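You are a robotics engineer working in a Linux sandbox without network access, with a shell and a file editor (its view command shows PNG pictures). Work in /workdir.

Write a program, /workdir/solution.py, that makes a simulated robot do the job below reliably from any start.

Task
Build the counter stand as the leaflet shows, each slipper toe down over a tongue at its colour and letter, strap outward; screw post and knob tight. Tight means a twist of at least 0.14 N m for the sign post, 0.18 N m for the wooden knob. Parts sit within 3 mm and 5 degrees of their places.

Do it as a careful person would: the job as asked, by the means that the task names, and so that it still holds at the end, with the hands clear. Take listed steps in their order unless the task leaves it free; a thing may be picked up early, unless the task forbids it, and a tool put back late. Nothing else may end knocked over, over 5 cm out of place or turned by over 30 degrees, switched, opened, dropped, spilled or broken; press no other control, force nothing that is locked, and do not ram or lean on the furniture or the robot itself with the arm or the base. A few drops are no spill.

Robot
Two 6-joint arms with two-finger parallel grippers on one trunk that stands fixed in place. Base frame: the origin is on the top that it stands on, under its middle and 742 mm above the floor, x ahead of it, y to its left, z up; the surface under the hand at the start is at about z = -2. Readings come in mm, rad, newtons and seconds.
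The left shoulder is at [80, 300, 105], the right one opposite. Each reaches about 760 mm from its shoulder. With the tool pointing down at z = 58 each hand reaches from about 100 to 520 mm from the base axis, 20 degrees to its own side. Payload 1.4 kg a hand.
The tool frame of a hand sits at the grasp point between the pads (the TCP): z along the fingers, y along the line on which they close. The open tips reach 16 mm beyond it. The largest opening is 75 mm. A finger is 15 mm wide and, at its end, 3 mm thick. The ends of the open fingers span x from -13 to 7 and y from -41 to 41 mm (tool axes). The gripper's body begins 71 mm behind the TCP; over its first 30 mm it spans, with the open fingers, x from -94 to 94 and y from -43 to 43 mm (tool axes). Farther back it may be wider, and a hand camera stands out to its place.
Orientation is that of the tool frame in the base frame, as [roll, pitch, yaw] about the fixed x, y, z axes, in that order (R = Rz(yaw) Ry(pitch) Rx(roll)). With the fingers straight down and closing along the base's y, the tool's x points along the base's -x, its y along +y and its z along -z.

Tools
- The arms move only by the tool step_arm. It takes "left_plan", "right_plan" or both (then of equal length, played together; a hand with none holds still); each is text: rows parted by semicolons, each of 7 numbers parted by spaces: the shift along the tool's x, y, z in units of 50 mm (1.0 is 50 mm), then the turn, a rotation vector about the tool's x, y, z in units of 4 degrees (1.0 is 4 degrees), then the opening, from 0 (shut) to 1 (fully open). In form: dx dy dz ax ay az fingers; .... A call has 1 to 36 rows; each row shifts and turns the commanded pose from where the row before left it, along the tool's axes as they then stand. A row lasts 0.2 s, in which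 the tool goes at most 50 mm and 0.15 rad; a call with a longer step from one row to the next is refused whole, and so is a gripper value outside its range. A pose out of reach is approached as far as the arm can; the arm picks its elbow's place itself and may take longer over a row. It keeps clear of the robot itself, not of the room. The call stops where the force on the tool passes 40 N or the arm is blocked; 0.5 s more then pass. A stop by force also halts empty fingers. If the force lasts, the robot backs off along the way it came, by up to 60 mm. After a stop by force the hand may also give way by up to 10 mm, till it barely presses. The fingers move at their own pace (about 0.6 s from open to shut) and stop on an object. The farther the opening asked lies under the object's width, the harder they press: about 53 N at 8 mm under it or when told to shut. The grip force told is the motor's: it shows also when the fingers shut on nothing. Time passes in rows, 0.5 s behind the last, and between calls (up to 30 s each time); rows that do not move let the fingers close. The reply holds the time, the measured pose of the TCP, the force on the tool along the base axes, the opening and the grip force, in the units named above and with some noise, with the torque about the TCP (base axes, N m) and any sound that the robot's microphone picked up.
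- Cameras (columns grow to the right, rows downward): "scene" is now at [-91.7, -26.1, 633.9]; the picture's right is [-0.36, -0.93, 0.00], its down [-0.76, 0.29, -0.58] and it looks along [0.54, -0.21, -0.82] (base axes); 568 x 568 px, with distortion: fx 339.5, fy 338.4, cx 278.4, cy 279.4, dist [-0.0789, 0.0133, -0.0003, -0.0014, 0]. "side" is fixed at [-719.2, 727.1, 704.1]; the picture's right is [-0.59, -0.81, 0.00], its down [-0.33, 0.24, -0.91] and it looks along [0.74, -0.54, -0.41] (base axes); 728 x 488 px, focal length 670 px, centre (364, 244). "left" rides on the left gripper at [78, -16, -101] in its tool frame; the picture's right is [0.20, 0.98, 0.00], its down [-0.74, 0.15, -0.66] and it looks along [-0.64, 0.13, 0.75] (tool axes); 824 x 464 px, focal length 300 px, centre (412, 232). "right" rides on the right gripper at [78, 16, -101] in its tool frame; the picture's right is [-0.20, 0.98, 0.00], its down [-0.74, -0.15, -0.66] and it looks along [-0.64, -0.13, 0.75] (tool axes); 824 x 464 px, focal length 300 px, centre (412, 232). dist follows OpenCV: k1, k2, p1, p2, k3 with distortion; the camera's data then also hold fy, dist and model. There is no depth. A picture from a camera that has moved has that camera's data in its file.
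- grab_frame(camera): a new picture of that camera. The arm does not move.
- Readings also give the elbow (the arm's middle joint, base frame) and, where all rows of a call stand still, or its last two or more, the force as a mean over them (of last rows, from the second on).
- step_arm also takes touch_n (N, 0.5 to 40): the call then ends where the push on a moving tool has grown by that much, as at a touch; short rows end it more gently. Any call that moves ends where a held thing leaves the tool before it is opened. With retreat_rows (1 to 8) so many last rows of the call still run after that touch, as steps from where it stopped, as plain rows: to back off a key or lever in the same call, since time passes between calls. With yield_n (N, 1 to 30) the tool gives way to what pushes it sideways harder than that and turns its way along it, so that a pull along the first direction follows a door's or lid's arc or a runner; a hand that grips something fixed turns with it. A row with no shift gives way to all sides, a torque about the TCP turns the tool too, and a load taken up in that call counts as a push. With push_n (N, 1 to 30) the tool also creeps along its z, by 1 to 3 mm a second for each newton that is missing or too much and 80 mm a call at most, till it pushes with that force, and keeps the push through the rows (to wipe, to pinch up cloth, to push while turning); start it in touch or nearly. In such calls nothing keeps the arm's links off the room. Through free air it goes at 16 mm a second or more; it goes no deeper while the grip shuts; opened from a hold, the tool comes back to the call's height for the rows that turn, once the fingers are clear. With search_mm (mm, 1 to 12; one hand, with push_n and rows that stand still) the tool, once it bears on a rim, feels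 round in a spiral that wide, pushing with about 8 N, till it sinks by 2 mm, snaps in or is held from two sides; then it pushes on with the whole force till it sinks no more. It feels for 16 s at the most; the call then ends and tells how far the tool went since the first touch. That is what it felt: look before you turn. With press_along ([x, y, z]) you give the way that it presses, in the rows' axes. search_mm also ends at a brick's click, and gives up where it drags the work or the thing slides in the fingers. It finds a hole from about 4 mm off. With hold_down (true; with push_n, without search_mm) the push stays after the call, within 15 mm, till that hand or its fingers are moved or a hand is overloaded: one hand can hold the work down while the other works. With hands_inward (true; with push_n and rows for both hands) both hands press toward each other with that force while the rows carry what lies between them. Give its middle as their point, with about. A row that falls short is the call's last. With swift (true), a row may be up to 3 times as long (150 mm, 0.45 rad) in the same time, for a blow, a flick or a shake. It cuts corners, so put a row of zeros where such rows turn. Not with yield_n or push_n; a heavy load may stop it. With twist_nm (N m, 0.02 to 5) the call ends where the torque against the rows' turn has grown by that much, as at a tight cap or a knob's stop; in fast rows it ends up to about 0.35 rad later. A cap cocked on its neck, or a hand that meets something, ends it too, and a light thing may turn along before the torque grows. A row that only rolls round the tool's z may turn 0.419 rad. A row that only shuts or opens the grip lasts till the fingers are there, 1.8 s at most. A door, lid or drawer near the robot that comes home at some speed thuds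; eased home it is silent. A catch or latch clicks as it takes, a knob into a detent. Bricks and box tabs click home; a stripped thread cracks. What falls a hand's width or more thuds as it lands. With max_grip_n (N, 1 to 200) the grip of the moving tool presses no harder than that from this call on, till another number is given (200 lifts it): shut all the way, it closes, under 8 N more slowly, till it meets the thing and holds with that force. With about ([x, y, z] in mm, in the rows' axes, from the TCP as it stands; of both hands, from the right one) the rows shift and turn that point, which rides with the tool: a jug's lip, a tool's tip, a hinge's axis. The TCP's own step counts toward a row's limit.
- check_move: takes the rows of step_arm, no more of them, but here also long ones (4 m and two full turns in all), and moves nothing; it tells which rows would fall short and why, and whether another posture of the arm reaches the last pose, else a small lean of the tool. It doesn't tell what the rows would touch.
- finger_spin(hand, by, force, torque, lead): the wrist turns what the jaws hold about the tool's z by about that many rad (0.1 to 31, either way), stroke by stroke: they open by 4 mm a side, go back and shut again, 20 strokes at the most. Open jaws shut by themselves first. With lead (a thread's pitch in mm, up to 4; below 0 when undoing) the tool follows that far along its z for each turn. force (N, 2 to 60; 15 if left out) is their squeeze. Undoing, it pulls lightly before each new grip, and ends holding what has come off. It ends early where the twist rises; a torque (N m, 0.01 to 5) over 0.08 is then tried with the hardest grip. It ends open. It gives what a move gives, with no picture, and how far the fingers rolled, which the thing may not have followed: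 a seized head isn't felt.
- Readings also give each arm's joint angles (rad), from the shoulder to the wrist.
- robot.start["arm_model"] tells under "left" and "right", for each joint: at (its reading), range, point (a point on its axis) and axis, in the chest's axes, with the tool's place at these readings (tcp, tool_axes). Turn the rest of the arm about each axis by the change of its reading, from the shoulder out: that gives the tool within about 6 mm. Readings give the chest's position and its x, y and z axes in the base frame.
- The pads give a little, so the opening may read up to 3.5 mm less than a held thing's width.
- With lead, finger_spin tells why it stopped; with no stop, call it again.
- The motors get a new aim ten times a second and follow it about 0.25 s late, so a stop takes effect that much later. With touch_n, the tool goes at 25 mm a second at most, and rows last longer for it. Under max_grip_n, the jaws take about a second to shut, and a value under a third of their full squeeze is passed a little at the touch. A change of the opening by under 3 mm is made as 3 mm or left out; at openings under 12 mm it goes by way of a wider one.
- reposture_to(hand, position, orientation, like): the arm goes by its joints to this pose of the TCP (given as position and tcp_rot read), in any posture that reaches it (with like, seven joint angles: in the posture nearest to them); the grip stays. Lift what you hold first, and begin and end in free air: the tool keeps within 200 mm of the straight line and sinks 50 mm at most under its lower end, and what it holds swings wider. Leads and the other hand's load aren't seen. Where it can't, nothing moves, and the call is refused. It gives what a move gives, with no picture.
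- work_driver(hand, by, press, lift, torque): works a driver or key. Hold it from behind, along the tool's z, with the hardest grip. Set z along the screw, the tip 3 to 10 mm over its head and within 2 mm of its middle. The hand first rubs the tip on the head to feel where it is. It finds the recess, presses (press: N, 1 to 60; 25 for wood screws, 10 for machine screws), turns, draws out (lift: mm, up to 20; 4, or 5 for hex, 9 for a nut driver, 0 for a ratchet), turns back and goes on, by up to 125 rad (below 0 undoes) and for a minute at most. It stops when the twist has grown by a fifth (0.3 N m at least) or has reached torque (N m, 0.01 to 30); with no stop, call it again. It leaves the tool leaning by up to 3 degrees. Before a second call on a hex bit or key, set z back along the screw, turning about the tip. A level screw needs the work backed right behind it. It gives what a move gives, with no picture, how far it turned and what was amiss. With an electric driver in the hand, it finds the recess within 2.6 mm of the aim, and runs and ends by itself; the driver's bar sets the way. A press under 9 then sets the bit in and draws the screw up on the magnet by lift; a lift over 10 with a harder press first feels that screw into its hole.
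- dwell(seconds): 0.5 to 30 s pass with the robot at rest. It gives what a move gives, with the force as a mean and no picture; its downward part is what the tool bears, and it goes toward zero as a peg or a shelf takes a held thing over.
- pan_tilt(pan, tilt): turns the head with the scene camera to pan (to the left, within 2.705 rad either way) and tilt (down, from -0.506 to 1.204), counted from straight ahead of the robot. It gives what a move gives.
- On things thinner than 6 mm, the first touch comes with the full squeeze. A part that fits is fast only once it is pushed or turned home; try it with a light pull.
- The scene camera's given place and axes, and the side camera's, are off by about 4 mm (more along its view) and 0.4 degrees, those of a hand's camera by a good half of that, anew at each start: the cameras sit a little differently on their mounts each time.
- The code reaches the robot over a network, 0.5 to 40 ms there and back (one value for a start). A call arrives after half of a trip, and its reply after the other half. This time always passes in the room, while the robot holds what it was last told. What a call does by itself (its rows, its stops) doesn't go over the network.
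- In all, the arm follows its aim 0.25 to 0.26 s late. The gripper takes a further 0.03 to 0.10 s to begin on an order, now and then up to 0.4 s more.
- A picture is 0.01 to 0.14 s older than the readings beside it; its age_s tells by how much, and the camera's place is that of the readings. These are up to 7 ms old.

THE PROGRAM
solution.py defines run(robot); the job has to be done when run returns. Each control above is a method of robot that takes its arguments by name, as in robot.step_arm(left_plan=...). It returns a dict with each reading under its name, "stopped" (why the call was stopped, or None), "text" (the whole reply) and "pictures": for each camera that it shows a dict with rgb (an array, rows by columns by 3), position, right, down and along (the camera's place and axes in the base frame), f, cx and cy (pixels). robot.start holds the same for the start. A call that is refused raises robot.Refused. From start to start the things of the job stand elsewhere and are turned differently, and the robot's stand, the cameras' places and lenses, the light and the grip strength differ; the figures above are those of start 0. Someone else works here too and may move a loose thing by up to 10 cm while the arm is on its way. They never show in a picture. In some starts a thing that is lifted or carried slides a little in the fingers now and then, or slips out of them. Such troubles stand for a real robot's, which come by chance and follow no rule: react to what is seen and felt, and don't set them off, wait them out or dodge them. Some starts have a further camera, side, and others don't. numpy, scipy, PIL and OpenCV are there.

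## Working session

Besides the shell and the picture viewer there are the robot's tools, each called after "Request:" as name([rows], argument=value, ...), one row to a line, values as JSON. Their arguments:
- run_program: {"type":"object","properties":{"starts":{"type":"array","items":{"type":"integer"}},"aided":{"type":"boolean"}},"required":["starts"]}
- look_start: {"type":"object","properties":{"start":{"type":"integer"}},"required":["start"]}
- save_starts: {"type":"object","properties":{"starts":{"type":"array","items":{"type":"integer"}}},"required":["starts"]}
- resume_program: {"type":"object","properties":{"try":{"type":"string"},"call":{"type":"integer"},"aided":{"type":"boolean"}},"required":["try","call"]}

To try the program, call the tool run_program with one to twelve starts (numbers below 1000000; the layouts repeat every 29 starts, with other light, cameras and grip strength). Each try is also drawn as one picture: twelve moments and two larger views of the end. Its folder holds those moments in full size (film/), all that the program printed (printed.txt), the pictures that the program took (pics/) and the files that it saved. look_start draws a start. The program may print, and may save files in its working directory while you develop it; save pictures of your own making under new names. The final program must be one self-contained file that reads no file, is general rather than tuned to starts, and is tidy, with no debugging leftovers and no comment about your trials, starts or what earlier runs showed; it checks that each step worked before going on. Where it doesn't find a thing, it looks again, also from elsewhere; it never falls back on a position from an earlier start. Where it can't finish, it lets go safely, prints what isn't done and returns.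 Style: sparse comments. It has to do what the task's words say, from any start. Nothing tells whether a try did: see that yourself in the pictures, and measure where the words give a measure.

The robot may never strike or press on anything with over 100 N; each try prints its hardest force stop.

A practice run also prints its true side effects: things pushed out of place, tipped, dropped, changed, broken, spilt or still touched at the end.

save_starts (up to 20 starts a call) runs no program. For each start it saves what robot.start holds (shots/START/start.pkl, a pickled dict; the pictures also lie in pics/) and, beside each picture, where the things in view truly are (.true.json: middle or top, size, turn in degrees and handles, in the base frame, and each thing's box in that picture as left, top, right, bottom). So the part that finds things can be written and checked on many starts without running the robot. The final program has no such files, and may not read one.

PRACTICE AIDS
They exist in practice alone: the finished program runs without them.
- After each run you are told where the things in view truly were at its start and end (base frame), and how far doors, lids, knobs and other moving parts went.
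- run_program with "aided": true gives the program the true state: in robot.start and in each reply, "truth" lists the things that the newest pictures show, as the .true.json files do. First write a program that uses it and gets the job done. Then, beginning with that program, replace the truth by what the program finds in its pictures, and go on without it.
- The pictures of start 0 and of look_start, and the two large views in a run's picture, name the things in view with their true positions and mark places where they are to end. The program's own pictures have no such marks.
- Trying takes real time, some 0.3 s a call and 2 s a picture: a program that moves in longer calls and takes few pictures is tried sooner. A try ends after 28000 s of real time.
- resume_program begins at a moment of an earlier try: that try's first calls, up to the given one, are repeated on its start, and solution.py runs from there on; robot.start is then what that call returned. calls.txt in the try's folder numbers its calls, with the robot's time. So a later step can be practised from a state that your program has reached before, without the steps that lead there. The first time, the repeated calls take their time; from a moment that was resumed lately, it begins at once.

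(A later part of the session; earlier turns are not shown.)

```bash
cd /workdir/dev; cat geo.py kin.py plan.py
```

```text
import cv2
import numpy as np
from scipy import ndimage, optimize
from scipy.spatial.transform import Rotation as Rot

UP = np.array([0.0, 0.0, 1.0])
DEG = np.pi / 180


def unit(v):
    v = np.asarray(v, float)
    return v / np.linalg.norm(v)


def cross(a, b):
    return np.array([a[1] * b[2] - a[2] * b[1], a[2] * b[0] - a[0] * b[2], a[0] * b[1] - a[1] * b[0]])


def rot(v):
    if a < 1e-12:
        return np.eye(3)
    x, y, z = np.asarray(v) / a
    K = np.array([[0, -z, y], [z, 0, -x], [-y, x, 0]])
    return np.eye(3) + np.sin(a) * K + (1 - np.cos(a)) * K @ K


def rotvec(R):
    v = 0.5 * np.array([R[2, 1] - R[1, 2], R[0, 2] - R[2, 0], R[1, 0] - R[0, 1]])
    s, c = np.linalg.norm(v), 0.5 * (np.trace(R) - 1)
    if s < 1e-6:
        return v if c > 0 else Rot.from_matrix(R).as_rotvec()
    return v * (np.arctan2(s, c) / s)


def rz(a):
    return rot([0, 0, a])


def pose(R=None, p=None):
    T = np.eye(4)
    if R is not None:
        T[:3, :3] = R
    if p is not None:
        T[:3, 3] = p
    return T


def inv(T):
    return pose(T[:3, :3].T, -T[:3, :3].T @ T[:3, 3])


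def at(T, p):
    return np.asarray(p, float) @ T[:3, :3].T + T[:3, 3]


def axes(z, y):
    z = unit(z)
    y = unit(y - np.dot(y, z) * z)
    return np.column_stack([cross(y, z), y, z])


def wrap(a):
    return (a + np.pi) % (2 * np.pi) - np.pi


def rx(a):
    return rot([a, 0, 0])


def ry(a):
    return rot([0, a, 0])


def shifted(T, d):
    return pose(T[:3, :3], T[:3, 3] + d)


def heading(v):
    return float(np.arctan2(v[1], v[0]))


def polar(a):
    return np.array([np.cos(a), np.sin(a), 0.0])


def blend(A, B, t):
    return pose(rot(rotvec(B[:3, :3] @ A[:3, :3].T) * t) @ A[:3, :3], A[:3, 3] * (1 - t) + B[:3, 3] * t)


def apart(A, B):
    return float(np.linalg.norm(A[:3, 3] - B[:3, 3])), float(np.linalg.norm(rotvec(A[:3, :3] @ B[:3, :3].T)))
# Kinematics. Joints are counted alike for both arms: yaw, shoulder, elbow, wrist pitch, wrist yaw, roll.

TOOL0 = np.array([[0, 0, 1], [0, 1, 0], [-1, 0, 0.0]])
LINKS = np.array([[20, 0, 105], [0, 0, 264], [245, 0, 60], [74, 0, 0], [0, 0, 0], [166.3, 0, -44]], float)
AXIS = (2, 1, 1, 1, 2, 0)
ZERO = np.array([0, 0, np.pi / 2, 0, 0, 0])


def spin(k, a):
    R = np.zeros(a.shape + (3, 3))
    i, j = (k + 1) % 3, (k + 2) % 3
    R[..., k, k] = 1
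    R[..., i, i] = R[..., j, j] = np.cos(a)
    R[..., j, i] = np.sin(a)
    R[..., i, j] = -R[..., j, i]
    return R


class Chain:
    def __init__(self, name):
        self.side = 1 if name == "right" else -1
        self.foot = np.array([60.0, -300.0 * self.side, 0.0])
        self.stance = pose(p=self.foot)
        self.lo = np.array([-2.58, -1.535, 0.3, -1.535, -1.535, -2.059])
        self.hi = np.array([2.58, 2.059, 3.0, 1.535, 1.535, 2.059])

    def frames(self, q):
        """Axes of each link and place of its far end; q may be a stack of postures."""
        q = np.asarray(q, float) - ZERO
        R, p, Rs, ps = self.stance[:3, :3], self.stance[:3, 3], [], []
        for j in range(6):
            R = R @ spin(AXIS[j], q[..., j])
            p = p + R @ LINKS[j]
            Rs.append(R)
            ps.append(p)
        return Rs, ps

    def fk(self, q):
        Rs, ps = self.frames(q)
        T = np.zeros(ps[5].shape[:-1] + (4, 4))
        T[..., :3, :3], T[..., :3, 3], T[..., 3, 3] = Rs[5] @ TOOL0, ps[5], 1
        return T

    def jac(self, q):
        Rs, ps = self.frames(q)
        roots = [self.foot] + ps[:5]
        return np.array([np.r_[cross(Rs[j][:, AXIS[j]], ps[5] - roots[j]), Rs[j][:, AXIS[j]]] for j in range(6)]).T

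    def ik(self, T):
        """Joint angles, and the room left to the nearest joint limit (below 0: out of reach)."""
        T = inv(self.stance) @ T
        R = T[..., :3, :3] @ TOOL0.T
        w = T[..., :3, 3] - R @ LINKS[5]
        yaw, r = np.arctan2(w[..., 1], w[..., 0]), np.hypot(w[..., 0], w[..., 1])
        R = spin(2, -yaw) @ R
        swing = np.arcsin(np.clip(R[..., 1, 0], -1, 1))
        pitch = np.arctan2(-R[..., 2, 0], R[..., 0, 0])
        roll = np.arctan2(-R[..., 1, 2], R[..., 1, 1])
        x, z = r - 20 - 74 * np.cos(pitch), w[..., 2] - 105 + 74 * np.sin(pitch)
        d, a, b = np.hypot(x, z), 264.0, np.hypot(245, 60)
        c = (d * d - a * a - b * b) / (2 * a * b)
        bend = np.arccos(np.clip(c, -1, 1))
        q2 = np.arctan2(x, z) - np.arctan2(b * np.sin(bend), a + b * np.cos(bend))
        q3 = bend + np.arctan2(60, 245)
        q = np.stack([yaw, q2, q3, wrap(pitch + np.pi / 2 - q2 - q3), swing, roll], -1)
        room = np.minimum(self.room(q), (r - 60) / 200)
        return q, np.where(np.abs(c) > 1, np.minimum(room, 1 - np.abs(c)), room)

    def room(self, q):
        return np.minimum(q - self.lo, self.hi - q).min(-1)
# Collision model and path search. The arm is a set of balls; things are boxes and upright drums.

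def balls(a, b, r, n, r2=None):
    return np.column_stack([np.linspace(a, b, n), np.linspace(r, r if r2 is None else r2, n)])


def box(T, half):
    return T, np.array(half, float), False


def drum(T, radius, z0, z1):
    return T @ pose(p=[0, 0, (z0 + z1) / 2]), np.array([radius, radius, (z1 - z0) / 2]), True


def solid_distance(solid, P):
    T, half, round_ = solid
    d = np.abs((P - T[:3, 3]) @ T[:3, :3])
    if round_:
        d = np.stack([np.hypot(d[..., 0], d[..., 1]) - half[0], d[..., 2] - half[2]], -1)
    else:
        d = d - half
    out = np.maximum(d, 0)
    return np.sqrt((out * out).sum(-1)) + np.minimum(d.max(-1), 0)


def ball_gaps(P, r, Q, s):
    return np.sqrt(np.maximum((P * P).sum(-1)[..., None] - 2 * P @ Q.T + (Q * Q).sum(-1), 0)) - r[:, None] - s


def ray_entry(solid, eye, D, grow):
    """Share of each ray eye + t D at which it enters the solid, or infinity."""
    T, half, round_ = solid
    o, d, half = (eye - T[:3, 3]) @ T[:3, :3], D @ T[:3, :3] + 1e-9, half + grow
    ends = np.sort([(-half - o) / d, (half - o) / d], 0)
    first, last = ends[0].max(1), ends[1].min(1)
    if round_:
        a, b = (d[:, :2] ** 2).sum(1), d[:, :2] @ o[:2]
        root = np.sqrt(np.maximum(b * b - a * (o[:2] @ o[:2] - half[0] ** 2), 0))
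        first, last = np.maximum(first, (-b - root) / a), np.minimum(last, (root - b) / a)
    return np.where((first < last) & (last > 0), first, np.inf)


ARM_BALLS = {
    1: balls([0, 0, -220], [0, 0, 0], 45, 6, 55),
    2: np.vstack([balls([-200, 0, 0], [-170, 0, 0], 50, 2), balls([-130, 0, 0], [0, 0, 0], 38, 5, 42)]),
    3: np.array([[-35, 0, 35, 34], [0, 0, 65, 42], [0, 0, 0, 38]], float),
}


PALM_BALLS = np.vstack([balls([-44, 0, -140], [-44, 0, -108], 36, 2), balls([-24, -30, -84], [-24, 30, -84], 20, 3),
                        balls([-64, -30, -84], [-64, 30, -84], 20, 3), balls([0, 0, -112], [55, 0, -104], 12, 4, 20),
                        [[82, -12, -105, 24], [82, 12, -105, 24]]])
FINGER_BALLS = np.vstack([balls([4, 1.5, 12], [2, 3, -10], 4.5, 4, 6), balls([-7, 1.5, 10], [-21, 3, -11], 4.5, 4, 6),
                          balls([-1, 5, -22], [-5, 10, -58], 9, 3, 15), balls([-25, 5, -22], [-58, 10, -66], 9, 4, 17),
                          [[-25, 10, -52, 14]]])


def hand_balls(gap, trim=0.0):
    finger = FINGER_BALLS + [0, gap / 2, 0, -trim]
    return np.vstack([PALM_BALLS, finger, finger * [1, -1, 1, 1]])


def arm_balls(chain, q, hand):
    Rs, ps = chain.frames(q)
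    parts = [(Rs[j], ps[j], b) for j, b in ARM_BALLS.items()] + [(Rs[5] @ TOOL0, ps[5], hand)]
    P = np.concatenate([b[:, :3] @ np.swapaxes(R, -1, -2) + p[..., None, :] for R, p, b in parts], -2)
    return P, np.concatenate([b[:, 3] for _, _, b in parts])


class Space:
    """What one arm, with what it holds, has to keep clear of."""

    def __init__(self, chain, hand, solids, other, floor):
        self.chain, self.hand, self.solids, self.other, self.floor = chain, hand, solids, other, floor
        self.column = drum(pose(p=chain.foot), 70, -20, 150)
        self.middles = np.array([s[0][:3, 3] for s in solids])
        self.sizes = np.array([[np.linalg.norm(s[1])] for s in solids])

    def gaps(self, q, cap=60.0):
        """For each posture, each ball's distance to the nearest thing, followed by its height over the table."""
        P, r = arm_balls(self.chain, np.atleast_2d(q), self.hand)
        d = np.full(P.shape[:2], float(cap))
        flat, radii, best = P.reshape(-1, 3), np.tile(r, len(P)), d.reshape(-1)
        lo, hi = (flat - radii[:, None]).min(0) - cap, (flat + radii[:, None]).max(0) + cap
        for k in np.flatnonzero(((self.middles + self.sizes > lo) & (self.middles - self.sizes < hi)).all(1)):
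            off = flat - self.middles[k]
            near = np.flatnonzero(np.einsum("ij,ij->i", off, off) < (self.sizes[k] + radii + cap) ** 2)
            if len(near):
                best[near] = np.minimum(best[near], solid_distance(self.solids[k], flat[near]) - radii[near])
        n = len(self.hand)
        own = (np.linalg.norm(P[:, -n:, None] - P[:, None, :5], axis=-1) - r[:5]).min(2)
        d[:, -n:] = np.minimum(d[:, -n:], np.minimum(own, solid_distance(self.column, P[:, -n:])) - r[-n:])
        if self.other is not None:
            d = np.minimum(d, ball_gaps(P, r, *self.other).min(2) - 6)
        return np.hstack([d, P[..., 2] - self.floor - r])

    def clearance(self, q, cap=60.0):
        return self.gaps(q, cap).min(1)

    def free(self, a, b, margin, ends):
        q = np.linspace(a, b, int(travel(a, b) / 9) + 2)
        need = np.repeat([margin, 2.5 * margin], len(ends[0][1]) // 2)
        for end, has in ends:
            need = np.minimum(need, has - 1 + 0.12 * travel(q, end)[:, None])
        return all((self.gaps(q[k::4], margin + 1) >= need[k::4]).all() for k in range(min(4, len(q))))

    def path(self, a, b, margin, rounds=500):
        ends = [(q, self.gaps(q)[0]) for q in (a, b)]
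        if self.free(a, b, margin, ends):
            return [a, b]
        rng = np.random.default_rng(0)
        trees = [([a], [-1]), ([b], [-1])]
        lo = np.maximum(np.minimum(a, b) - [0.7, 0.9, 0.9, 1.0, 0.7, 0.7], self.chain.lo + 0.03)
        hi = np.minimum(np.maximum(a, b) + [0.7, 0.3, 0.7, 0.7, 0.7, 0.7], self.chain.hi - 0.03)

        def grow(tree, goal, steps):
            nodes, parents = tree
            k = int(np.argmin(travel(np.array(nodes), goal)))
            for _ in range(steps):
                far = travel(nodes[k], goal)
                q = nodes[k] + (goal - nodes[k]) * min(1, 90 / max(far, 1e-6))
                if self.chain.ik(self.chain.fk(q))[1] < 0 or not self.free(nodes[k], q, margin, ends):
                    break
                nodes.append(q)
                parents.append(k)
                k = len(nodes) - 1
                if far <= 90:
                    return k, True
            return k, False

        def branch(tree, k):
            return [] if k < 0 else branch(tree, tree[1][k]) + [tree[0][k]]

        for i in range(rounds):
            one, two = trees[i % 2], trees[1 - i % 2]
            k, _ = grow(one, rng.uniform(lo, hi), 3)
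            m, met = grow(two, one[0][k], 40)
            if met:
                way = branch(one, k) + branch(two, m)[::-1]
                return self.shorten(way[::-1] if i % 2 else way, margin, ends)
        return None

    def shorten(self, way, margin, ends):
        out, i = [way[0]], 0
        while i < len(way) - 1:
            i = next((j for j in range(len(way) - 1, i + 1, -1) if self.free(way[i], way[j], margin, ends)), i + 1)
            out.append(way[i])
        return out


def travel(a, b):
    return np.linalg.norm((a - b) * [480, 450, 380, 240, 180, 110], axis=-1)
```

```bash
cd /workdir/dev; cat vis.py models.py
```

```text
# Pictures and model fitting.

HUES = {"orange": (26, 12, 0.42), "purple": (263, 28, 0.15), "teal": (176, 22, 0.24), "pink": (349, 18, 0.22),
        "wood": (32, 13, 0.25)}


def ramp(x, a, b):
    return np.clip((x - a) / (b - a), 0, 1)


def sample(img, uv):
    uv = np.clip(uv, -9, 9000).astype(np.float32)
    return cv2.remap(img, uv[..., 0], uv[..., 1], cv2.INTER_LINEAR, borderMode=cv2.BORDER_REPLICATE)


def colour_cast(rgb):
    x = rgb[::4, ::4].reshape(-1, 3)
    x = np.log(x[(x.max(1) < 245) & (x.min(1) > 35)].astype(float))
    c, m = x - x.mean(1, keepdims=True), np.zeros(3)
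    for r in (0.3, 0.15, 0.08, 0.08):
        near = np.linalg.norm(c - m, axis=1) < r
        if near.sum() > 50:
            m = np.median(c[near], 0)
    return m


class View:
    def __init__(self, pic, cast=None):
        rgb = np.asarray(pic["rgb"])
        self.rgb = rgb * np.exp(-(colour_cast(rgb) if cast is None else cast)).astype(np.float32)
        self.h, self.w = rgb.shape[:2]
        self.f = np.array([pic["f"], pic.get("fy", pic["f"])], float)
        self.c = np.array([pic["cx"], pic["cy"]], float) - 0.5
        self.dist = np.array(pic.get("dist", np.zeros(5)), float)
        self.told = self.T = pose(axes(pic["along"], np.array(pic["down"], float)), pic["position"])
        self.hidden = np.zeros((self.h, self.w), bool)
        self.soft = cv2.GaussianBlur(self.rgb, (0, 0), 0.7)
        self.hsv = cv2.cvtColor(cv2.GaussianBlur(self.rgb, (0, 0), 0.9), cv2.COLOR_RGB2HSV)
        self.maps = {}

    def map(self, name):
        """How much each pixel looks like the named colour."""
        if name not in self.maps:
            h, s, v = np.moveaxis(self.hsv, -1, 0)
            if name in ("dark", "light"):
                m = np.log(self.soft.mean(2) + 8) * (1.5 if name == "light" else -1.5)
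            else:
                hue, width, sat = HUES[name]
                m = ramp(np.abs((h - hue + 180) % 360 - 180), width * 1.3, width * 0.7)
                m = m * ramp(s, sat * 0.7, sat * 1.3) * ramp(v, 10, 24)
            self.maps[name] = m.astype(np.float32)
        return self.maps[name]

    def pixels(self, P):
        z = np.maximum(P[..., 2], 5.0)
        x, y = P[..., 0] / z, P[..., 1] / z
        if self.dist.any():
            k1, k2, p1, p2, k3 = self.dist
            r = np.minimum(x * x + y * y, 3.0)
            x, y = x * k + 2 * p1 * x * y + p2 * (r + 2 * x * x), y * k + 2 * p2 * x * y + p1 * (r + 2 * y * y)
        return np.stack([x, y], -1) * self.f + self.c

    def project(self, P):
        return self.pixels(at(inv(self.T), P))

    def rays(self, uv):
        xy = (np.asarray(uv, float).reshape(-1, 2) - self.c) / self.f
        if self.dist.any():
            xy = cv2.undistortPoints(xy[:, None], np.eye(3), self.dist)[:, 0]
        return np.column_stack([xy, np.ones(len(xy))]) @ self.T[:3, :3].T

    def on_level(self, uv, z):
        d = self.rays(uv)
        return self.T[:3, 3] + d * ((z - self.T[2, 3]) / np.minimum(d[:, 2:], -1e-3))

    def shows(self, uv, edge=2):
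        u, v = uv[..., 0], uv[..., 1]
        ok = (u >= edge) & (u < self.w - 1 - edge) & (v >= edge) & (v < self.h - 1 - edge)
        return ok & ~self.hidden[np.where(ok, v + 0.5, 0).astype(int), np.where(ok, u + 0.5, 0).astype(int)]

    def hide(self, P, grow=3, mask=None):
        """Leave out what lies behind the convex hull of these points (camera frame)."""
        if (P[:, 2] > 20).any():
            mask = self.hidden.view(np.uint8) if mask is None else mask
            hull = cv2.convexHull(np.clip(self.pixels(P), -4000, 4000).round().astype(np.int32))
            cv2.fillConvexPoly(mask, hull, 1)
            cv2.polylines(mask, [hull], True, 1, 2 * grow)


def match_edges(view, M, outline, reach):
    """Seek the picture's edge across each outline point. M places the model in the camera frame."""
    found, shown = [], 0
    steps = np.arange(-np.ceil(reach) - 3, np.ceil(reach) + 3.1, 0.5)
    for colour, P, along, out in outline(inv(M)[:3, 3]):
        C = at(M, P)
        uv = view.pixels(C)
        t = view.pixels(C + 0.2 * along @ M[:3, :3].T) - uv
        t /= np.linalg.norm(t, axis=1, keepdims=True) + 1e-9
        n = t[:, ::-1] * [1, -1]
        n *= np.where(((view.pixels(C + 0.2 * out @ M[:3, :3].T) - uv) * n).sum(1) < 0, -1, 1)[:, None]
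        keep = view.shows(uv) & (C[:, 2] > 20)
        if not keep.any():
            continue
        P, uv, t, n = P[keep], uv[keep], t[keep], n[keep]
        shown += len(P)
        line = uv[:, None] + steps[:, None] * n[:, None]
        rgb = sum(sample(view.soft, line + k * t[:, None]) for k in (-1, 0, 1)) / 3
        like = sample(view.map(colour), line)
        slope = np.linalg.norm(rgb[:, 6:-4] - rgb[:, 4:-6], axis=2)
        drop = np.clip(like[:, 1:-9] - like[:, 9:-1], 0, 1)[:, 1:-1]
        a, b, c = slope[:, :-2], slope[:, 1:-1], slope[:, 2:]
        s = steps[6:-6]
        score = np.sqrt(b) * drop * (drop > 0.15) * (b >= a) * (b > c) * np.exp(-0.7 * (s / reach) ** 2)
        k, i = score.argmax(1), np.arange(len(P))
        a, b, c = a[i, k], b[i, k], c[i, k]
        hit = uv + n * (s[k] + 0.25 * (a - c) / np.minimum(a - 2 * b + c, -1e-6))[:, None]
        ok = (score[i, k] > 0.3) & view.shows(hit)
        found.append((P[ok], hit[ok], n[ok]))
    if not found:
        return np.zeros((0, 3)), np.zeros((0, 2)), np.zeros((0, 2)), 0
    return (*map(np.vstack, zip(*found)), shown)


def twist(x):
    return pose(rot(x[3:6]), x[:3])


def untwist(T):
    return np.r_[T[:3, 3], rotvec(T[:3, :3])]


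def variance(spread, pivot=np.eye(4)):
    """Covariance of a pose that is unsure by spread (mm, degrees) along and about the axes of pivot."""
    J = np.array([untwist(pivot @ twist(d) @ inv(pivot)) for d in np.eye(6) * 1e-5]).T / 1e-5
    return J @ np.diag(np.square(np.multiply(spread, [1, 1, 1, DEG, DEG, DEG]))) @ J.T


class Fit:
    """Pose of a model whose outline best meets the picture's edges; prior is the covariance of the first guess."""

    def __init__(self, outline, view, guess, prior, reach=8):
        stiff = np.diag([0] * 6 + [1 / 0.4 ** 2])
        stiff[:6, :6] = np.linalg.inv(prior + variance([0.01] * 6))
        nudge = np.array([1e-2] * 3 + [1e-4] * 3 + [1e-2])
        x, M = np.zeros(7), inv(view.T) @ guess

        def misses(x):
            return ((view.pixels(at(M @ twist(x), P)) - hit) * n).sum(1) + x[6]

        for reach in [r for r in (24, 16, 10, 6, 4, 3, 2) if r <= max(reach * 1.3, 3)]:
            P, hit, n, self.shown = match_edges(view, M @ twist(x), outline, reach)
            for scale in (0.8, 0.4, 0.3):
                r = misses(x)
                J = np.array([(misses(x + d) - r) / e for d, e in zip(np.diag(nudge), nudge)]).T
                w = 1 / (1 + (r / max(scale * reach, 0.6)) ** 2) ** 2 / max(1.0, 0.5 * reach) ** 2
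                H = J.T @ (J * w[:, None]) + stiff
                x = x - np.linalg.solve(H, J.T @ (w * r) + stiff @ x)
        self.x, self.T, self.hits = x, guess @ twist(x), hit
        self.cover = np.linalg.inv(H)[:6, :6]
        self.info, self.pull = np.linalg.inv(self.cover) - stiff[:6, :6], (stiff @ x)[:6]
        self.met = float(np.exp(-0.5 * (misses(x) / 1.2) ** 2).sum())
        self.share = self.met / max(self.shown, 1)
        self.sharp = float(np.exp(-0.5 * (misses(x) / 0.6) ** 2).sum()) / max(self.shown, 1)
# Shapes of the parts (mm). An outline function takes the eye's place in the part's frame and gives groups of
# (colour, points, direction along the edge, direction out of the colour).

def polygon_edges(loop, step, trim=0.0):
    loop = np.array(loop, float)
    rows = []
    for a, b in zip(loop, np.roll(loop, -1, 0)):
        length, t = np.linalg.norm(b - a), unit(b - a)
        out = (a + b) / 2 - loop.mean(0)
        n = max(int((length - 2 * trim) / step), 1)
        for s in trim + (np.arange(n) + 0.5) / n * (length - 2 * trim):
            rows.append([a + s * t, t, unit(out - out.dot(t) * t)])
    return tuple(np.moveaxis(np.array(rows), 1, 0))


def corners(lo, hi):
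    return np.array([[x, y, z] for x in (lo[0], hi[0]) for y in (lo[1], hi[1]) for z in (lo[2], hi[2])], float)


def ring(radius, z, n):
    a = np.arange(n) * 2 * np.pi / n
    out = np.column_stack([np.cos(a), np.sin(a), 0 * a])
    return out * radius + [0, 0, z], np.cross(UP, out), out


# The stand's frame lies in the middle of the base's top, x toward the first place.
PLACES = [("purple", "R"), ("purple", "L"), ("teal", "R"), ("teal", "L"), ("orange", "R"), ("orange", "L")]
BASE_R, BASE_H, SLOT_R = 125.0, 28.0, 82.0


def patch(k, r0, r1, half, step, z=0.0):
    return polygon_edges(at(pose(rz(k * 60 * DEG)), [[r0, -half, z], [r1, -half, z], [r1, half, z], [r0, half, z]]),
                         step, 2)


LABEL_EDGES = [(c, *map(np.vstack, zip(*[patch(k, 94, 118, 24, 5, 0.3) for k in range(6) if PLACES[k][0] == c])))
               for c in ("purple", "teal", "orange")]
SLOT_EDGES = [patch(k, SLOT_R - 2.4, SLOT_R + 2.4, 18.4, 4) for k in range(6)]


def base_outline(slots=range(6)):
    def outline(eye):
        P, t, out = ring(BASE_R - 0.15, 0, 120)
        far = ((eye - P) * out).sum(1) < 0
        groups = LABEL_EDGES + [("light", P[far], t[far], out[far])]
        if len(slots):
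            groups.append(("dark", *map(np.vstack, zip(*[SLOT_EDGES[k] for k in slots]))))
        return groups
    return outline


# Finger edges of the right hand, y from the pad outward; the left hand is its mirror image.
FINGER_EDGES = {
    1: [([-13.9, -0.2, 8.9], [-42.1, 1.0, -31.0], -1), ([7.7, 1.9, 12.3], [7.7, 5.7, -8.7], 1),
        ([8.1, 7.1, -15.6], [8.1, 19.2, -44.5], 1)],
    -1: [([-13.6, 0.8, 8.7], [-42.5, 1.0, -30.6], -1), ([8.1, 1.45, 12.3], [8.1, 5.25, -8.7], 1),
         ([8.4, 6.6, -15.8], [8.4, 18.7, -44.7], 1), ([-0.1, 0.2, 15.4], [-7.8, 0.2, 12.1], -1)]}


def finger_outline(side, gap):
    rows = []
    for s, edges in FINGER_EDGES.items():
        flip = np.array([1, s * side, 1])
        for a, b, out in edges:
            a, b = (np.array([a, b]) + [0, gap / 2, 0]) * flip
            if out > 0 or gap > 40:
                rows += [[p, unit(b - a), flip * [0, out, 0]] for p in np.linspace(a, b, int(np.linalg.norm(b - a) / 1.5))]
    return lambda eye: [("dark", *np.moveaxis(np.array(rows), 1, 0))]


def hand_hulls(side, gap):
    tip = [[8, 0, 16], [8, 2, 16], [-10, 0, 14], [-10, 2, 14], [8, 0, -12], [8, 6, -12], [-29, 0, -12], [-29, 6, -12]]
    hulls = [corners([-75, -46, -130], [-14, 46, -71])]
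    for s, z in ((1, -62), (-1, -71)):
        root = tip[4:] + [[8, 21, -49], [9, 21, z], [10, 0, z], [-71, 0, -71], [-71, 21, -71]]
        plate = corners([-75, 0, -82], [-25, 21, -64]) if s > 0 else corners([-30, -31, -72], [8, 21, -63])
        hulls += [(np.array(h) + [0, gap / 2, 0]) * [1, s * side, 1] for h in (tip, root, plate)]
    return hulls


def silhouette(pieces, step=2.5):
    """Outline function of a union of convex pieces, each a colour and its corner points."""
    def outline(eye):
        rims = []
        for colour, P in pieces:
            z = unit(P.mean(0) - eye)
            C = (P - eye) @ axes(z, np.roll(z, 1) * [1, -1, 0.5] + 0.01)
            flat = (C[:, :2] / np.maximum(C[:, 2:], 1)).astype(np.float32)
            loop = P[cv2.convexHull(flat, returnPoints=False)[:, 0]]
            side = np.roll(loop, -1, 0) - loop
            out = np.cross(side, loop - eye)
            out /= np.linalg.norm(out, axis=1, keepdims=True) + 1e-12
            rims.append((colour, loop, side, out * -np.sign(out @ z)[:, None]))
        groups = []
        for k, (colour, loop, side, out) in enumerate(rims):
            length = np.linalg.norm(side, axis=1)
            ends = np.cumsum(length)
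            s = np.arange(step / 2, ends[-1], step)
            i = np.searchsorted(ends, s)
            along = side[i] / length[i, None]
            P = loop[i] + side[i] - along * (ends[i] - s)[:, None]
            keep = np.ones(len(P), bool)
            for m, rim in enumerate(rims):
                keep &= (m == k) | (((P - eye) @ rim[3].T).max(1) > (0.02 if m < k else -0.02))
            if colour and keep.any():
                groups.append((colour, P[keep], along[keep], out[i][keep]))
        return groups
    return outline


def lathe(profile, n=32):
    return np.vstack([ring(r, z, n)[0] for r, z in profile])


def smooth(points, closed):
    P = np.array(points, float)
    for _ in range(2):
        Q = np.roll(P, -1, 0)
        cut = np.stack([0.75 * P + 0.25 * Q, 0.25 * P + 0.75 * Q], 1).reshape(-1, P.shape[1])
        P = cut if closed else np.vstack([P[:1], cut[:-2], P[-1:]])
    return P


LEAFLET_LEAN = pose(ry(30 * DEG))
LEAFLET_INK = [(-30, 198, 274, 296), (35, 72, 205, 240), (-62, -28, 212, 245), (-172, -135, 200, 235), (135, 175, 110, 148),
               (38, 68, 108, 142), (-63, -35, 108, 158), (-180, -120, 96, 116), (82, 126, 20, 76), (-130, -70, 20, 72)]
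```

```bash
cd /workdir/dev; cat parts.py see.py
```

```text
# The loose parts: looks, bulk, and the ways in which a hand can take them.

def fan(point, closing, first, angles, width, cost=0.0):
    """Grasps at one point, the hand swung round the line on which it closes, with its camera on either side."""
    closing = np.array(closing, float)
    return [(pose(axes(rot(closing * a * DEG) @ first, closing * s), point), width, cost) for a in angles for s in (1, -1)]


class Thing:
    lift = 16.0
    squeeze, give = 200, 6
    swings = ()
    rests = [np.eye(4)]
    seats = {}
    spread = [5, 5, 0.8, 0.1, 0.1, 5]
    vagueness = variance([0.1, 0.1, 0.2, 0.1, 0.1, 0.3])

    def __init__(self, name, colour, pieces, bulk, cloud, grasps):
        self.name, self.colour, self.bulk, self.cloud = name, colour, bulk, cloud
        self.T = self.hand = self.grip = None
        self.mounted = self.lost = self.fallen = self.rough = False
        self.shape(pieces)
        if grasps:
            hands = np.array([np.column_stack([at(G, hand_balls(w + 18)[:, :3]), hand_balls(w, 7)[:, 3]]) for G, w, _ in grasps])
            clear = np.min([(solid_distance(s, hands[..., :3]) - hands[..., 3]).min(1) for s in bulk], 0) > 7
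            self.grasps, self.widths, self.costs = (np.array(a)[clear] for a in zip(*grasps))
            traits = self.grasps[:, 2] if self.swings else self.grasps.reshape(-1, 16)
            self.kinds = np.unique(traits.round(3) + 0.0, return_index=True, return_inverse=True, axis=0)[1:]

    def shape(self, pieces):
        self.pieces = pieces
        self.points = np.vstack([P for _, P in pieces])
        self.middle = (self.points.min(0) + self.points.max(0)) / 2
        self.outline = silhouette(pieces, min(2.5, np.ptp(self.points, axis=0).max() / 30))

    def squash(self, G, share):
        pass

    def solids(self, T):
        return [(T @ S, half, round_) for S, half, round_ in self.bulk]

    def balls(self, T):
        return np.column_stack([at(T, self.cloud[:, :3]), self.cloud[:, 3]])

    def level_axes(self, T):
        return pose(T[:3, :3].T, self.middle)

    def rising(self):
        return self.T[:3, 2] if self.T[2, 2] > 0.99 else UP

    @property
    def place(self):
        return self.hand.T @ self.grip if self.hand else self.T


class Tongue(Thing):
    lift = 28.0
    spread = [2, 2, 0.8, 0.5, 0.5, 1]
    rests = [pose(rx(90 * DEG), 2 * UP)]

    def __init__(self, name):
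        a = np.linspace(0, np.pi, 17)
        face = np.vstack([[[-18, 0], [18, 0]], np.column_stack([18 * np.cos(a), 104 + 18 * np.sin(a)])])
        P = np.array([[x, y, z] for x, z in face for y in (-2, 2)])
        swings, grasps = range(-130, 131, 10), []
        for flat, edge, cost in ((103, 93, 0), (72, 64, 0.4), (28, 24, 1)):
            grasps += fan([0, 0, flat], [0, 1, 0], -UP, swings, 4, cost) + fan([0, 0, edge], [1, 0, 0], -UP, swings, 36, cost)
        bulk = [box(pose(p=[0, 0, 52]), [18, 2, 52]), drum(pose(rx(90 * DEG), [0, 0, 104]), 18, -2, 2)]
        cloud = np.vstack([balls([x, 0, 7], [x, 0, 110], 11, 8) for x in (-10, 10)])
        super().__init__(name, "wood", [("wood", P)], bulk, cloud, grasps)


class Slipper(Thing):
    """Origin under the middle of the sole, y toward the toe; the figures are those of a right foot."""

    squeeze, give = 5.5, 15
    rests = [np.eye(4), pose(ry(np.pi) @ rx(-19 * DEG), 44 * UP), pose(ry(np.pi) @ rx(22 * DEG), 48 * UP),
             pose(ry(90 * DEG), 31 * UP), pose(ry(-90 * DEG), 31 * UP)]
    vagueness = variance([0.3, 0.3, 0.3, 0.3, 0.5, 0.3])
    SOLE = [[-10.2, -81.6], [10.9, -81.3], [22.9, -73.2], [28.2, -58.4], [28.7, -32.1], [30.5, -12.2], [32.9, 8.1],
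            [33.6, 27.6], [31.8, 51.1], [24.4, 67.6], [12.6, 78.5], [-3.9, 82.4], [-20, 77.6], [-30.1, 64.2],
            [-32.6, 46.7], [-33.1, 23.7], [-31.2, 4.3], [-28.2, -14.7], [-27.2, -36.6], [-27.2, -60.7], [-21.8, -73.6]]
    FLANK = [[4.9, 0.1, 0.2], [1.7, 3.3, 3.6], [0.9, 8.7, 8.1], [1.3, 15.9, 14.4], [2.4, 18.5, 16.6]]
    ARCHES = [[[-28.8, -5.1, 17.1], [-29, 4.6, 23.8], [-26.5, 4.4, 36.7], [-15.9, 6.8, 46.6], [0.2, 7.1, 48.5],
               [15.5, 7.6, 45.8], [26.9, 5.1, 35.5], [30.3, 2.2, 24.8], [30, -6, 16.8]],
              [[-30.7, 14.2, 15], [-30.3, 14.5, 24.1], [-26.6, 13, 34.7], [0, 12, 40], [25.4, 13.1, 34.1],
               [31.1, 14.3, 24.4], [30.8, 14, 15]],
              [[-31.5, 40, 14.1], [-30.3, 40.2, 21.4], [-25.9, 40.5, 29.4], [-15.1, 40, 33.1], [22.2, 40.2, 28.2],
               [29.8, 40.9, 21.7], [31.1, 40.1, 14.4]],
              [[-27.2, 61.6, 14.9], [-28, 60, 20.2], [-21.4, 59.4, 26.2], [-12.4, 58.8, 28.3], [-2, 57.3, 29.4],
               [7.7, 56.1, 28.9], [18.2, 54.9, 26.4], [26.7, 54.8, 20.5], [25.6, 56.4, 15.5]]]

    def __init__(self, name, colour):
        grasps = []
        for y, cost in ((-58, 0), (-36, 0.1), (-16, 0.3), (28, 0.8)):
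            for a in range(0, 360, 10):
                z = rx(a * DEG) @ -UP
                grasps += fan([0.4, y, 10] - 9 * z * abs(z[2]), [1, 0, 0], -UP, [a], np.interp(y, [-58, -16, 28], [54, 57, 64]), cost)
        for a in range(-100, 101, 10):
            grasps += fan([0, -54, 9.2] - 16 * polar((90 + a) * DEG), UP, [0, 1, 0], [a], 18.4, 0.3)
        for a in range(-60, 61, 10):
            grasps += fan([17 * np.sin(a * DEG), 31.5, 33 - 4 * np.sin(a * DEG) ** 2], [0, 1, 0], -UP, [a], 51, 1.5)
        bulk = [box(pose(p=[0, -27, 9]), [28, 27, 9]), drum(pose(p=[0, -54, 0]), 27.5, 0, 18.5),
                drum(pose(p=[-1, 51, 0]), 30, 0, 17), box(pose(p=[0, 26, 12]), [32, 28, 12]),
                box(pose(rx(-21 * DEG), [0, 29, 28]), [25, 27, 11])]
        cloud = np.vstack([balls([x, -63, 9], [x, 62, 9], 17, 7) for x in (-13, 13)] + [[[0, 18, 22, 32], [0, 40, 14, 26]]])
        super().__init__(name, colour, self.model(colour, None), bulk, cloud, grasps)
        self.foot, self.rightness, self.strain = None, 0.0, np.eye(4)

    def wear(self, foot):
        self.foot = foot
        self.shape([(colour, at(self.strain, P)) for colour, P in self.model(self.colour, foot)])

    def squash(self, G, share):
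        """The foam narrows as a whole along the line on which the fingers close."""
        self.strain = G @ np.diag([1, share, 1, 1]) @ inv(G)
        self.wear(self.foot)

    @classmethod
    def model(cls, colour, foot):
        edge = smooth(cls.SOLE, True)
        t = np.roll(edge, -1, 0) - np.roll(edge, 1, 0)
        inward = t[:, ::-1] * [-1, 1] / np.linalg.norm(t, axis=1, keepdims=True)
        sole = np.vstack([np.column_stack([edge + inward * d, np.interp(edge[:, 1], [-80, 80], z)]) for d, *z in cls.FLANK])
        y = np.tile(edge[:, 1], len(cls.FLANK))
        strap = np.vstack([smooth(a, False) for a in cls.ARCHES])
        pieces = [P - [0.2, 0, 0] for P in (sole[y < -4], sole[y > -16], strap)]
        if not foot:
            pieces = [P + np.outer(np.interp(P[:, 1], [35, 60, 82], [0, 1.6, 4]), [1, 0, 0]) for P in pieces]
        return [(colour, P * [-1 if foot == "L" else 1, 1, 1]) for P in pieces]


def round_grasps(heights, swings, width, turns=24):
    return [g for z, cost in heights for a in np.arange(turns) * 2 * np.pi / turns
            for g in fan([0, 0, z], polar(a), -UP, swings, width, cost)]


class Post(Thing):
    lift = 26.0
    swings = (45, 60, 75, 90)
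    rests = [pose(p=14 * UP), np.eye(4), pose(rx(90 * DEG), 12.5 * UP)]

    def __init__(self):
        pieces = [("wood", lathe([(12.5, 14), (12.5, 190)])), (None, lathe([(12.4, 0), (12.4, 13)], 12))]
        bulk = [drum(pose(), 12.5, 0, 190), drum(pose(), 4, 190, 251)]
        cloud = np.vstack([balls([0, 0, 8], [0, 0, 184], 15, 12), balls([0, 0, 203], [0, 0, 247], 7, 5)])
        super().__init__("post", "wood", pieces, bulk, cloud, round_grasps([(174, 0), (100, 1)], self.swings, 25))


class Sign(Thing):
    rests = [np.eye(4), pose(rx(90 * DEG), 10 * UP), pose(ry(90 * DEG), 60 * UP)]

    def __init__(self):
        grasps = []
        for x in (-40, 0, 40):
            grasps += fan([x, 0, 34], [0, 1, 0], -UP, range(-180, 180, 10), 20, abs(x) / 200)
            grasps += fan([x, 0, 25], UP, [0, 1, 0], range(0, 360, 15), 50, 1)
        cloud = np.vstack([balls([-49, 0, z], [49, 0, z], 17, 6) for z in (12, 38)])
        super().__init__("sign", "pink", [("pink", corners([-60, -10, 0], [60, 10, 50]))],
                         [box(pose(p=[0, 0, 25]), [60, 10, 25])], cloud, grasps)


class Knob(Thing):
    swings = (0.1, 15, 30, 38, 45, 52, 60, 75, 90)
    rests = [np.eye(4), pose(rx(np.pi), 28 * UP), pose(rx(75 * DEG), 10.7 * UP), pose(rx(90 * DEG), 16 * UP)]

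    def __init__(self):
        head = lathe([(11, 14), (16, 18), (16, 25), (15, 27), (12.5, 28)])
        super().__init__("knob", "wood", [("wood", head), ("wood", lathe([(11, 0), (11, 15)]))], [drum(pose(), 16, 0, 28)],
                         np.array([[0, 0, 16, 20.0]]), round_grasps([(22, 0)], self.swings, 32))


class Rack(Thing):
    SEATS = [pose(p=[0, y, 5]) for y in range(-100, 101, 40)]

    def __init__(self, tongues):
        super().__init__("rack", "wood", [("wood", corners([-30, -120, 0], [30, 120, 22]))],
                         [box(pose(p=[0, 0, 11]), [30, 120, 11])], balls([0, -100, 11], [0, 100, 11], 30, 3), None)
        self.fill(dict(zip(tongues, self.SEATS)))

    def fill(self, seats):
        self.seats = seats
        self.shape(self.pieces[:1] + [("wood", at(T, tongue.points)) for tongue, T in seats.items()])
        self.outline = silhouette(self.pieces[:1] + [(None, at(T, corners([-19, -5, 15], [19, 5, 122]))) for T in seats.values()])


class Leaflet(Thing):
    def __init__(self):
        board = at(LEAFLET_LEAN, corners([0, -210, 0], [1, 210, 303]))
        bulk = [box(LEAFLET_LEAN @ pose(p=[0, 0, 152]), [4, 213, 154]), box(pose(p=[100, 0, 0]), [100, 213, 4])]
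        super().__init__("leaflet", "light", [("light", board)], bulk, None, None)
def top_view(view, name, T, half, cell):
    g = np.arange(-half, half + cell / 2, cell)
    X, Y = np.meshgrid(g, g)
    C = at(inv(view.T) @ T, np.stack([X, Y, 0 * X], -1))
    uv = view.pixels(C)
    return sample(view.map(name), uv), view.shows(uv) & (C[..., 2] > 30)


def label_stamp(colour, turn, cell):
    n = int(130 / cell)
    stamp = np.zeros((2 * n + 1, 2 * n + 1), np.float32)
    for pad, value in ((7, -0.7), (0, 1)):
        for k in range(6):
            if PLACES[k][0] == colour:
                P = [[94 - pad, -24 - pad, 0], [118 + pad, -24 - pad, 0], [118 + pad, 24 + pad, 0], [94 - pad, 24 + pad, 0]]
                P = at(pose(rz(turn + k * 60 * DEG)), P)[:, :2] / cell + n
                cv2.fillConvexPoly(stamp, (P * 16).round().astype(np.int32), value, shift=4)
    return stamp


def seek_base(view, T, half, turns, cell=3.0):
    """Best match of the six labels in the plane of T, within half of its origin."""
    tops = {c: np.multiply(*top_view(view, c, T, half + 130, cell)) for c in ("purple", "teal", "orange")}
    best = (-1, T)
    for turn in turns:
        score = sum(np.sqrt(np.maximum(cv2.matchTemplate(top, label_stamp(c, turn, cell), cv2.TM_CCORR), 0))
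                    for c, top in tops.items()) * cell / (3 * 48)
        _, peak, _, where = cv2.minMaxLoc(score)
        if peak > best[0]:
            x, y = (np.array(where) + int(130 / cell)) * cell - half - 130
            best = (peak, T @ pose(rz(turn), [x, y, 0]))
    return best


def seek_leaflet(view, floor, rng):
    """Pose of the leaflet's foot, by its title and figures."""
    P = np.mgrid[0:1, -205:206:10, 5:300:10].reshape(3, -1).T
    ink = np.any([(P[:, 1] > a) & (P[:, 1] < b) & (P[:, 2] > c) & (P[:, 2] < d) for a, b, c, d in LEAFLET_INK], 0)
    P, dark = at(LEAFLET_LEAN, P), view.map("dark")
    dark = np.minimum(cv2.morphologyEx(dark, cv2.MORPH_TOPHAT, np.ones((31, 31))), 0.9)

    def scores(X, some, blur):
        uv = view.project(P[some] @ spin(2, -X[:, 2]) + np.column_stack([X[:, :2], np.full(len(X), floor)])[:, None])
        seen = sample(cv2.GaussianBlur(dark, (0, 0), blur), uv) * view.shows(uv)
        return seen[:, ink[some]].mean(1) - 0.5 * seen[:, ink[some]].std(1) - seen[:, ~ink[some]].mean(1)

    few = np.r_[np.flatnonzero(ink)[::7], np.flatnonzero(~ink)[::31]]
    X = np.mgrid[300:800:16, -800:800:16, -0.6:0.61:0.08].reshape(3, -1).T
    value = np.concatenate([scores(part, few, 3) for part in np.array_split(X, 8)])
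    for size in (1, 0.6, 0.3, 0.15):
        X = np.repeat(X[np.argsort(-value)[:30]], 20, 0) + rng.normal(size=(600, 3)) * [9, 9, 0.05] * size
        value = scores(X, slice(None), 1 + 1.5 * size)
    x, y, turn = X[value.argmax()]
    return value.max(), pose(rz(turn), [x, y, floor])


def stencil(view, thing, T):
    """Weights of the pixels in and round the thing's silhouette, and the place of their corner in the picture."""
    loops = [view.project(at(T, P)) for colour, P in thing.pieces if colour]
    lo, hi = (np.clip(f(np.vstack(loops), 0), -150, [view.w + 150, view.h + 150]) for f in (np.min, np.max))
    rim = int(2 + (hi - lo).min() / 15)
    lo = lo.astype(int) - rim - 2
    inside = np.zeros((hi - lo + rim + 3).astype(int)[::-1], np.uint8)
    for loop in loops:
        cv2.fillConvexPoly(inside, cv2.convexHull(np.clip((loop - lo) * 8, -3e4, 3e4).astype(np.int32)), 1, shift=3)
    weights = 1.6 * inside - 0.6 * cv2.dilate(inside, np.ones((2 * rim + 1,) * 2))
    return (weights / max(np.abs(weights).sum(), 1)).astype(np.float32), lo


def agreement(view, thing, T, evidence, slide=0):
    """How well the silhouette covers the evidence when it may slide by so many pixels, and the pose where it does."""
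    weights, lo = stencil(view, thing, T)
    size = np.array(weights.shape[::-1]) + 2 * slide
    window = cv2.warpAffine(evidence, np.column_stack([np.eye(2), slide - lo]), tuple(size.tolist()), flags=cv2.INTER_NEAREST)
    _, peak, _, where = cv2.minMaxLoc(cv2.matchTemplate(window, weights, cv2.TM_CCORR))
    middle = at(T, thing.middle)
    return peak, shifted(T, view.on_level(view.project(middle) + where - slide, middle[2])[0] - middle)


def guesses(view, thing, evidence, rests, level):
    """Poses at which the thing would explain a patch of its colour, best first."""
    count, _, stats, middles = cv2.connectedComponentsWithStats(cv2.medianBlur((evidence > 0.2).astype(np.uint8), 3))
    found = []
    for k in 1 + np.argsort(-stats[1:, 4])[:8]:
        p = view.on_level(middles[k], level(np.zeros(3)) + 20)[0]
        for rest in rests:
            z = level(p) + at(rest, thing.middle)[2]
            spot = view.on_level(middles[k], z)[0]
            for turn in np.arange(0, 1 if thing.swings and abs(rest[2, 2]) > 0.99 else 360, 12) * DEG:
                T = pose(rz(turn) @ rest[:3, :3], spot) @ pose(p=-thing.middle)
                weights = stencil(view, thing, T)[0]
                if stats[k, 4] < 0.1 * (weights > 0).sum():
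                    break
                peak, T = agreement(view, thing, T, evidence, int(max(*weights.shape, *stats[k, 2:4])) // 2)
                found.append(agreement(view, thing, T, evidence, 3) if peak > 0.15 else (peak, T))
    return sorted((f for f in found if f[0] > 0.2), key=lambda f: -f[0])
```

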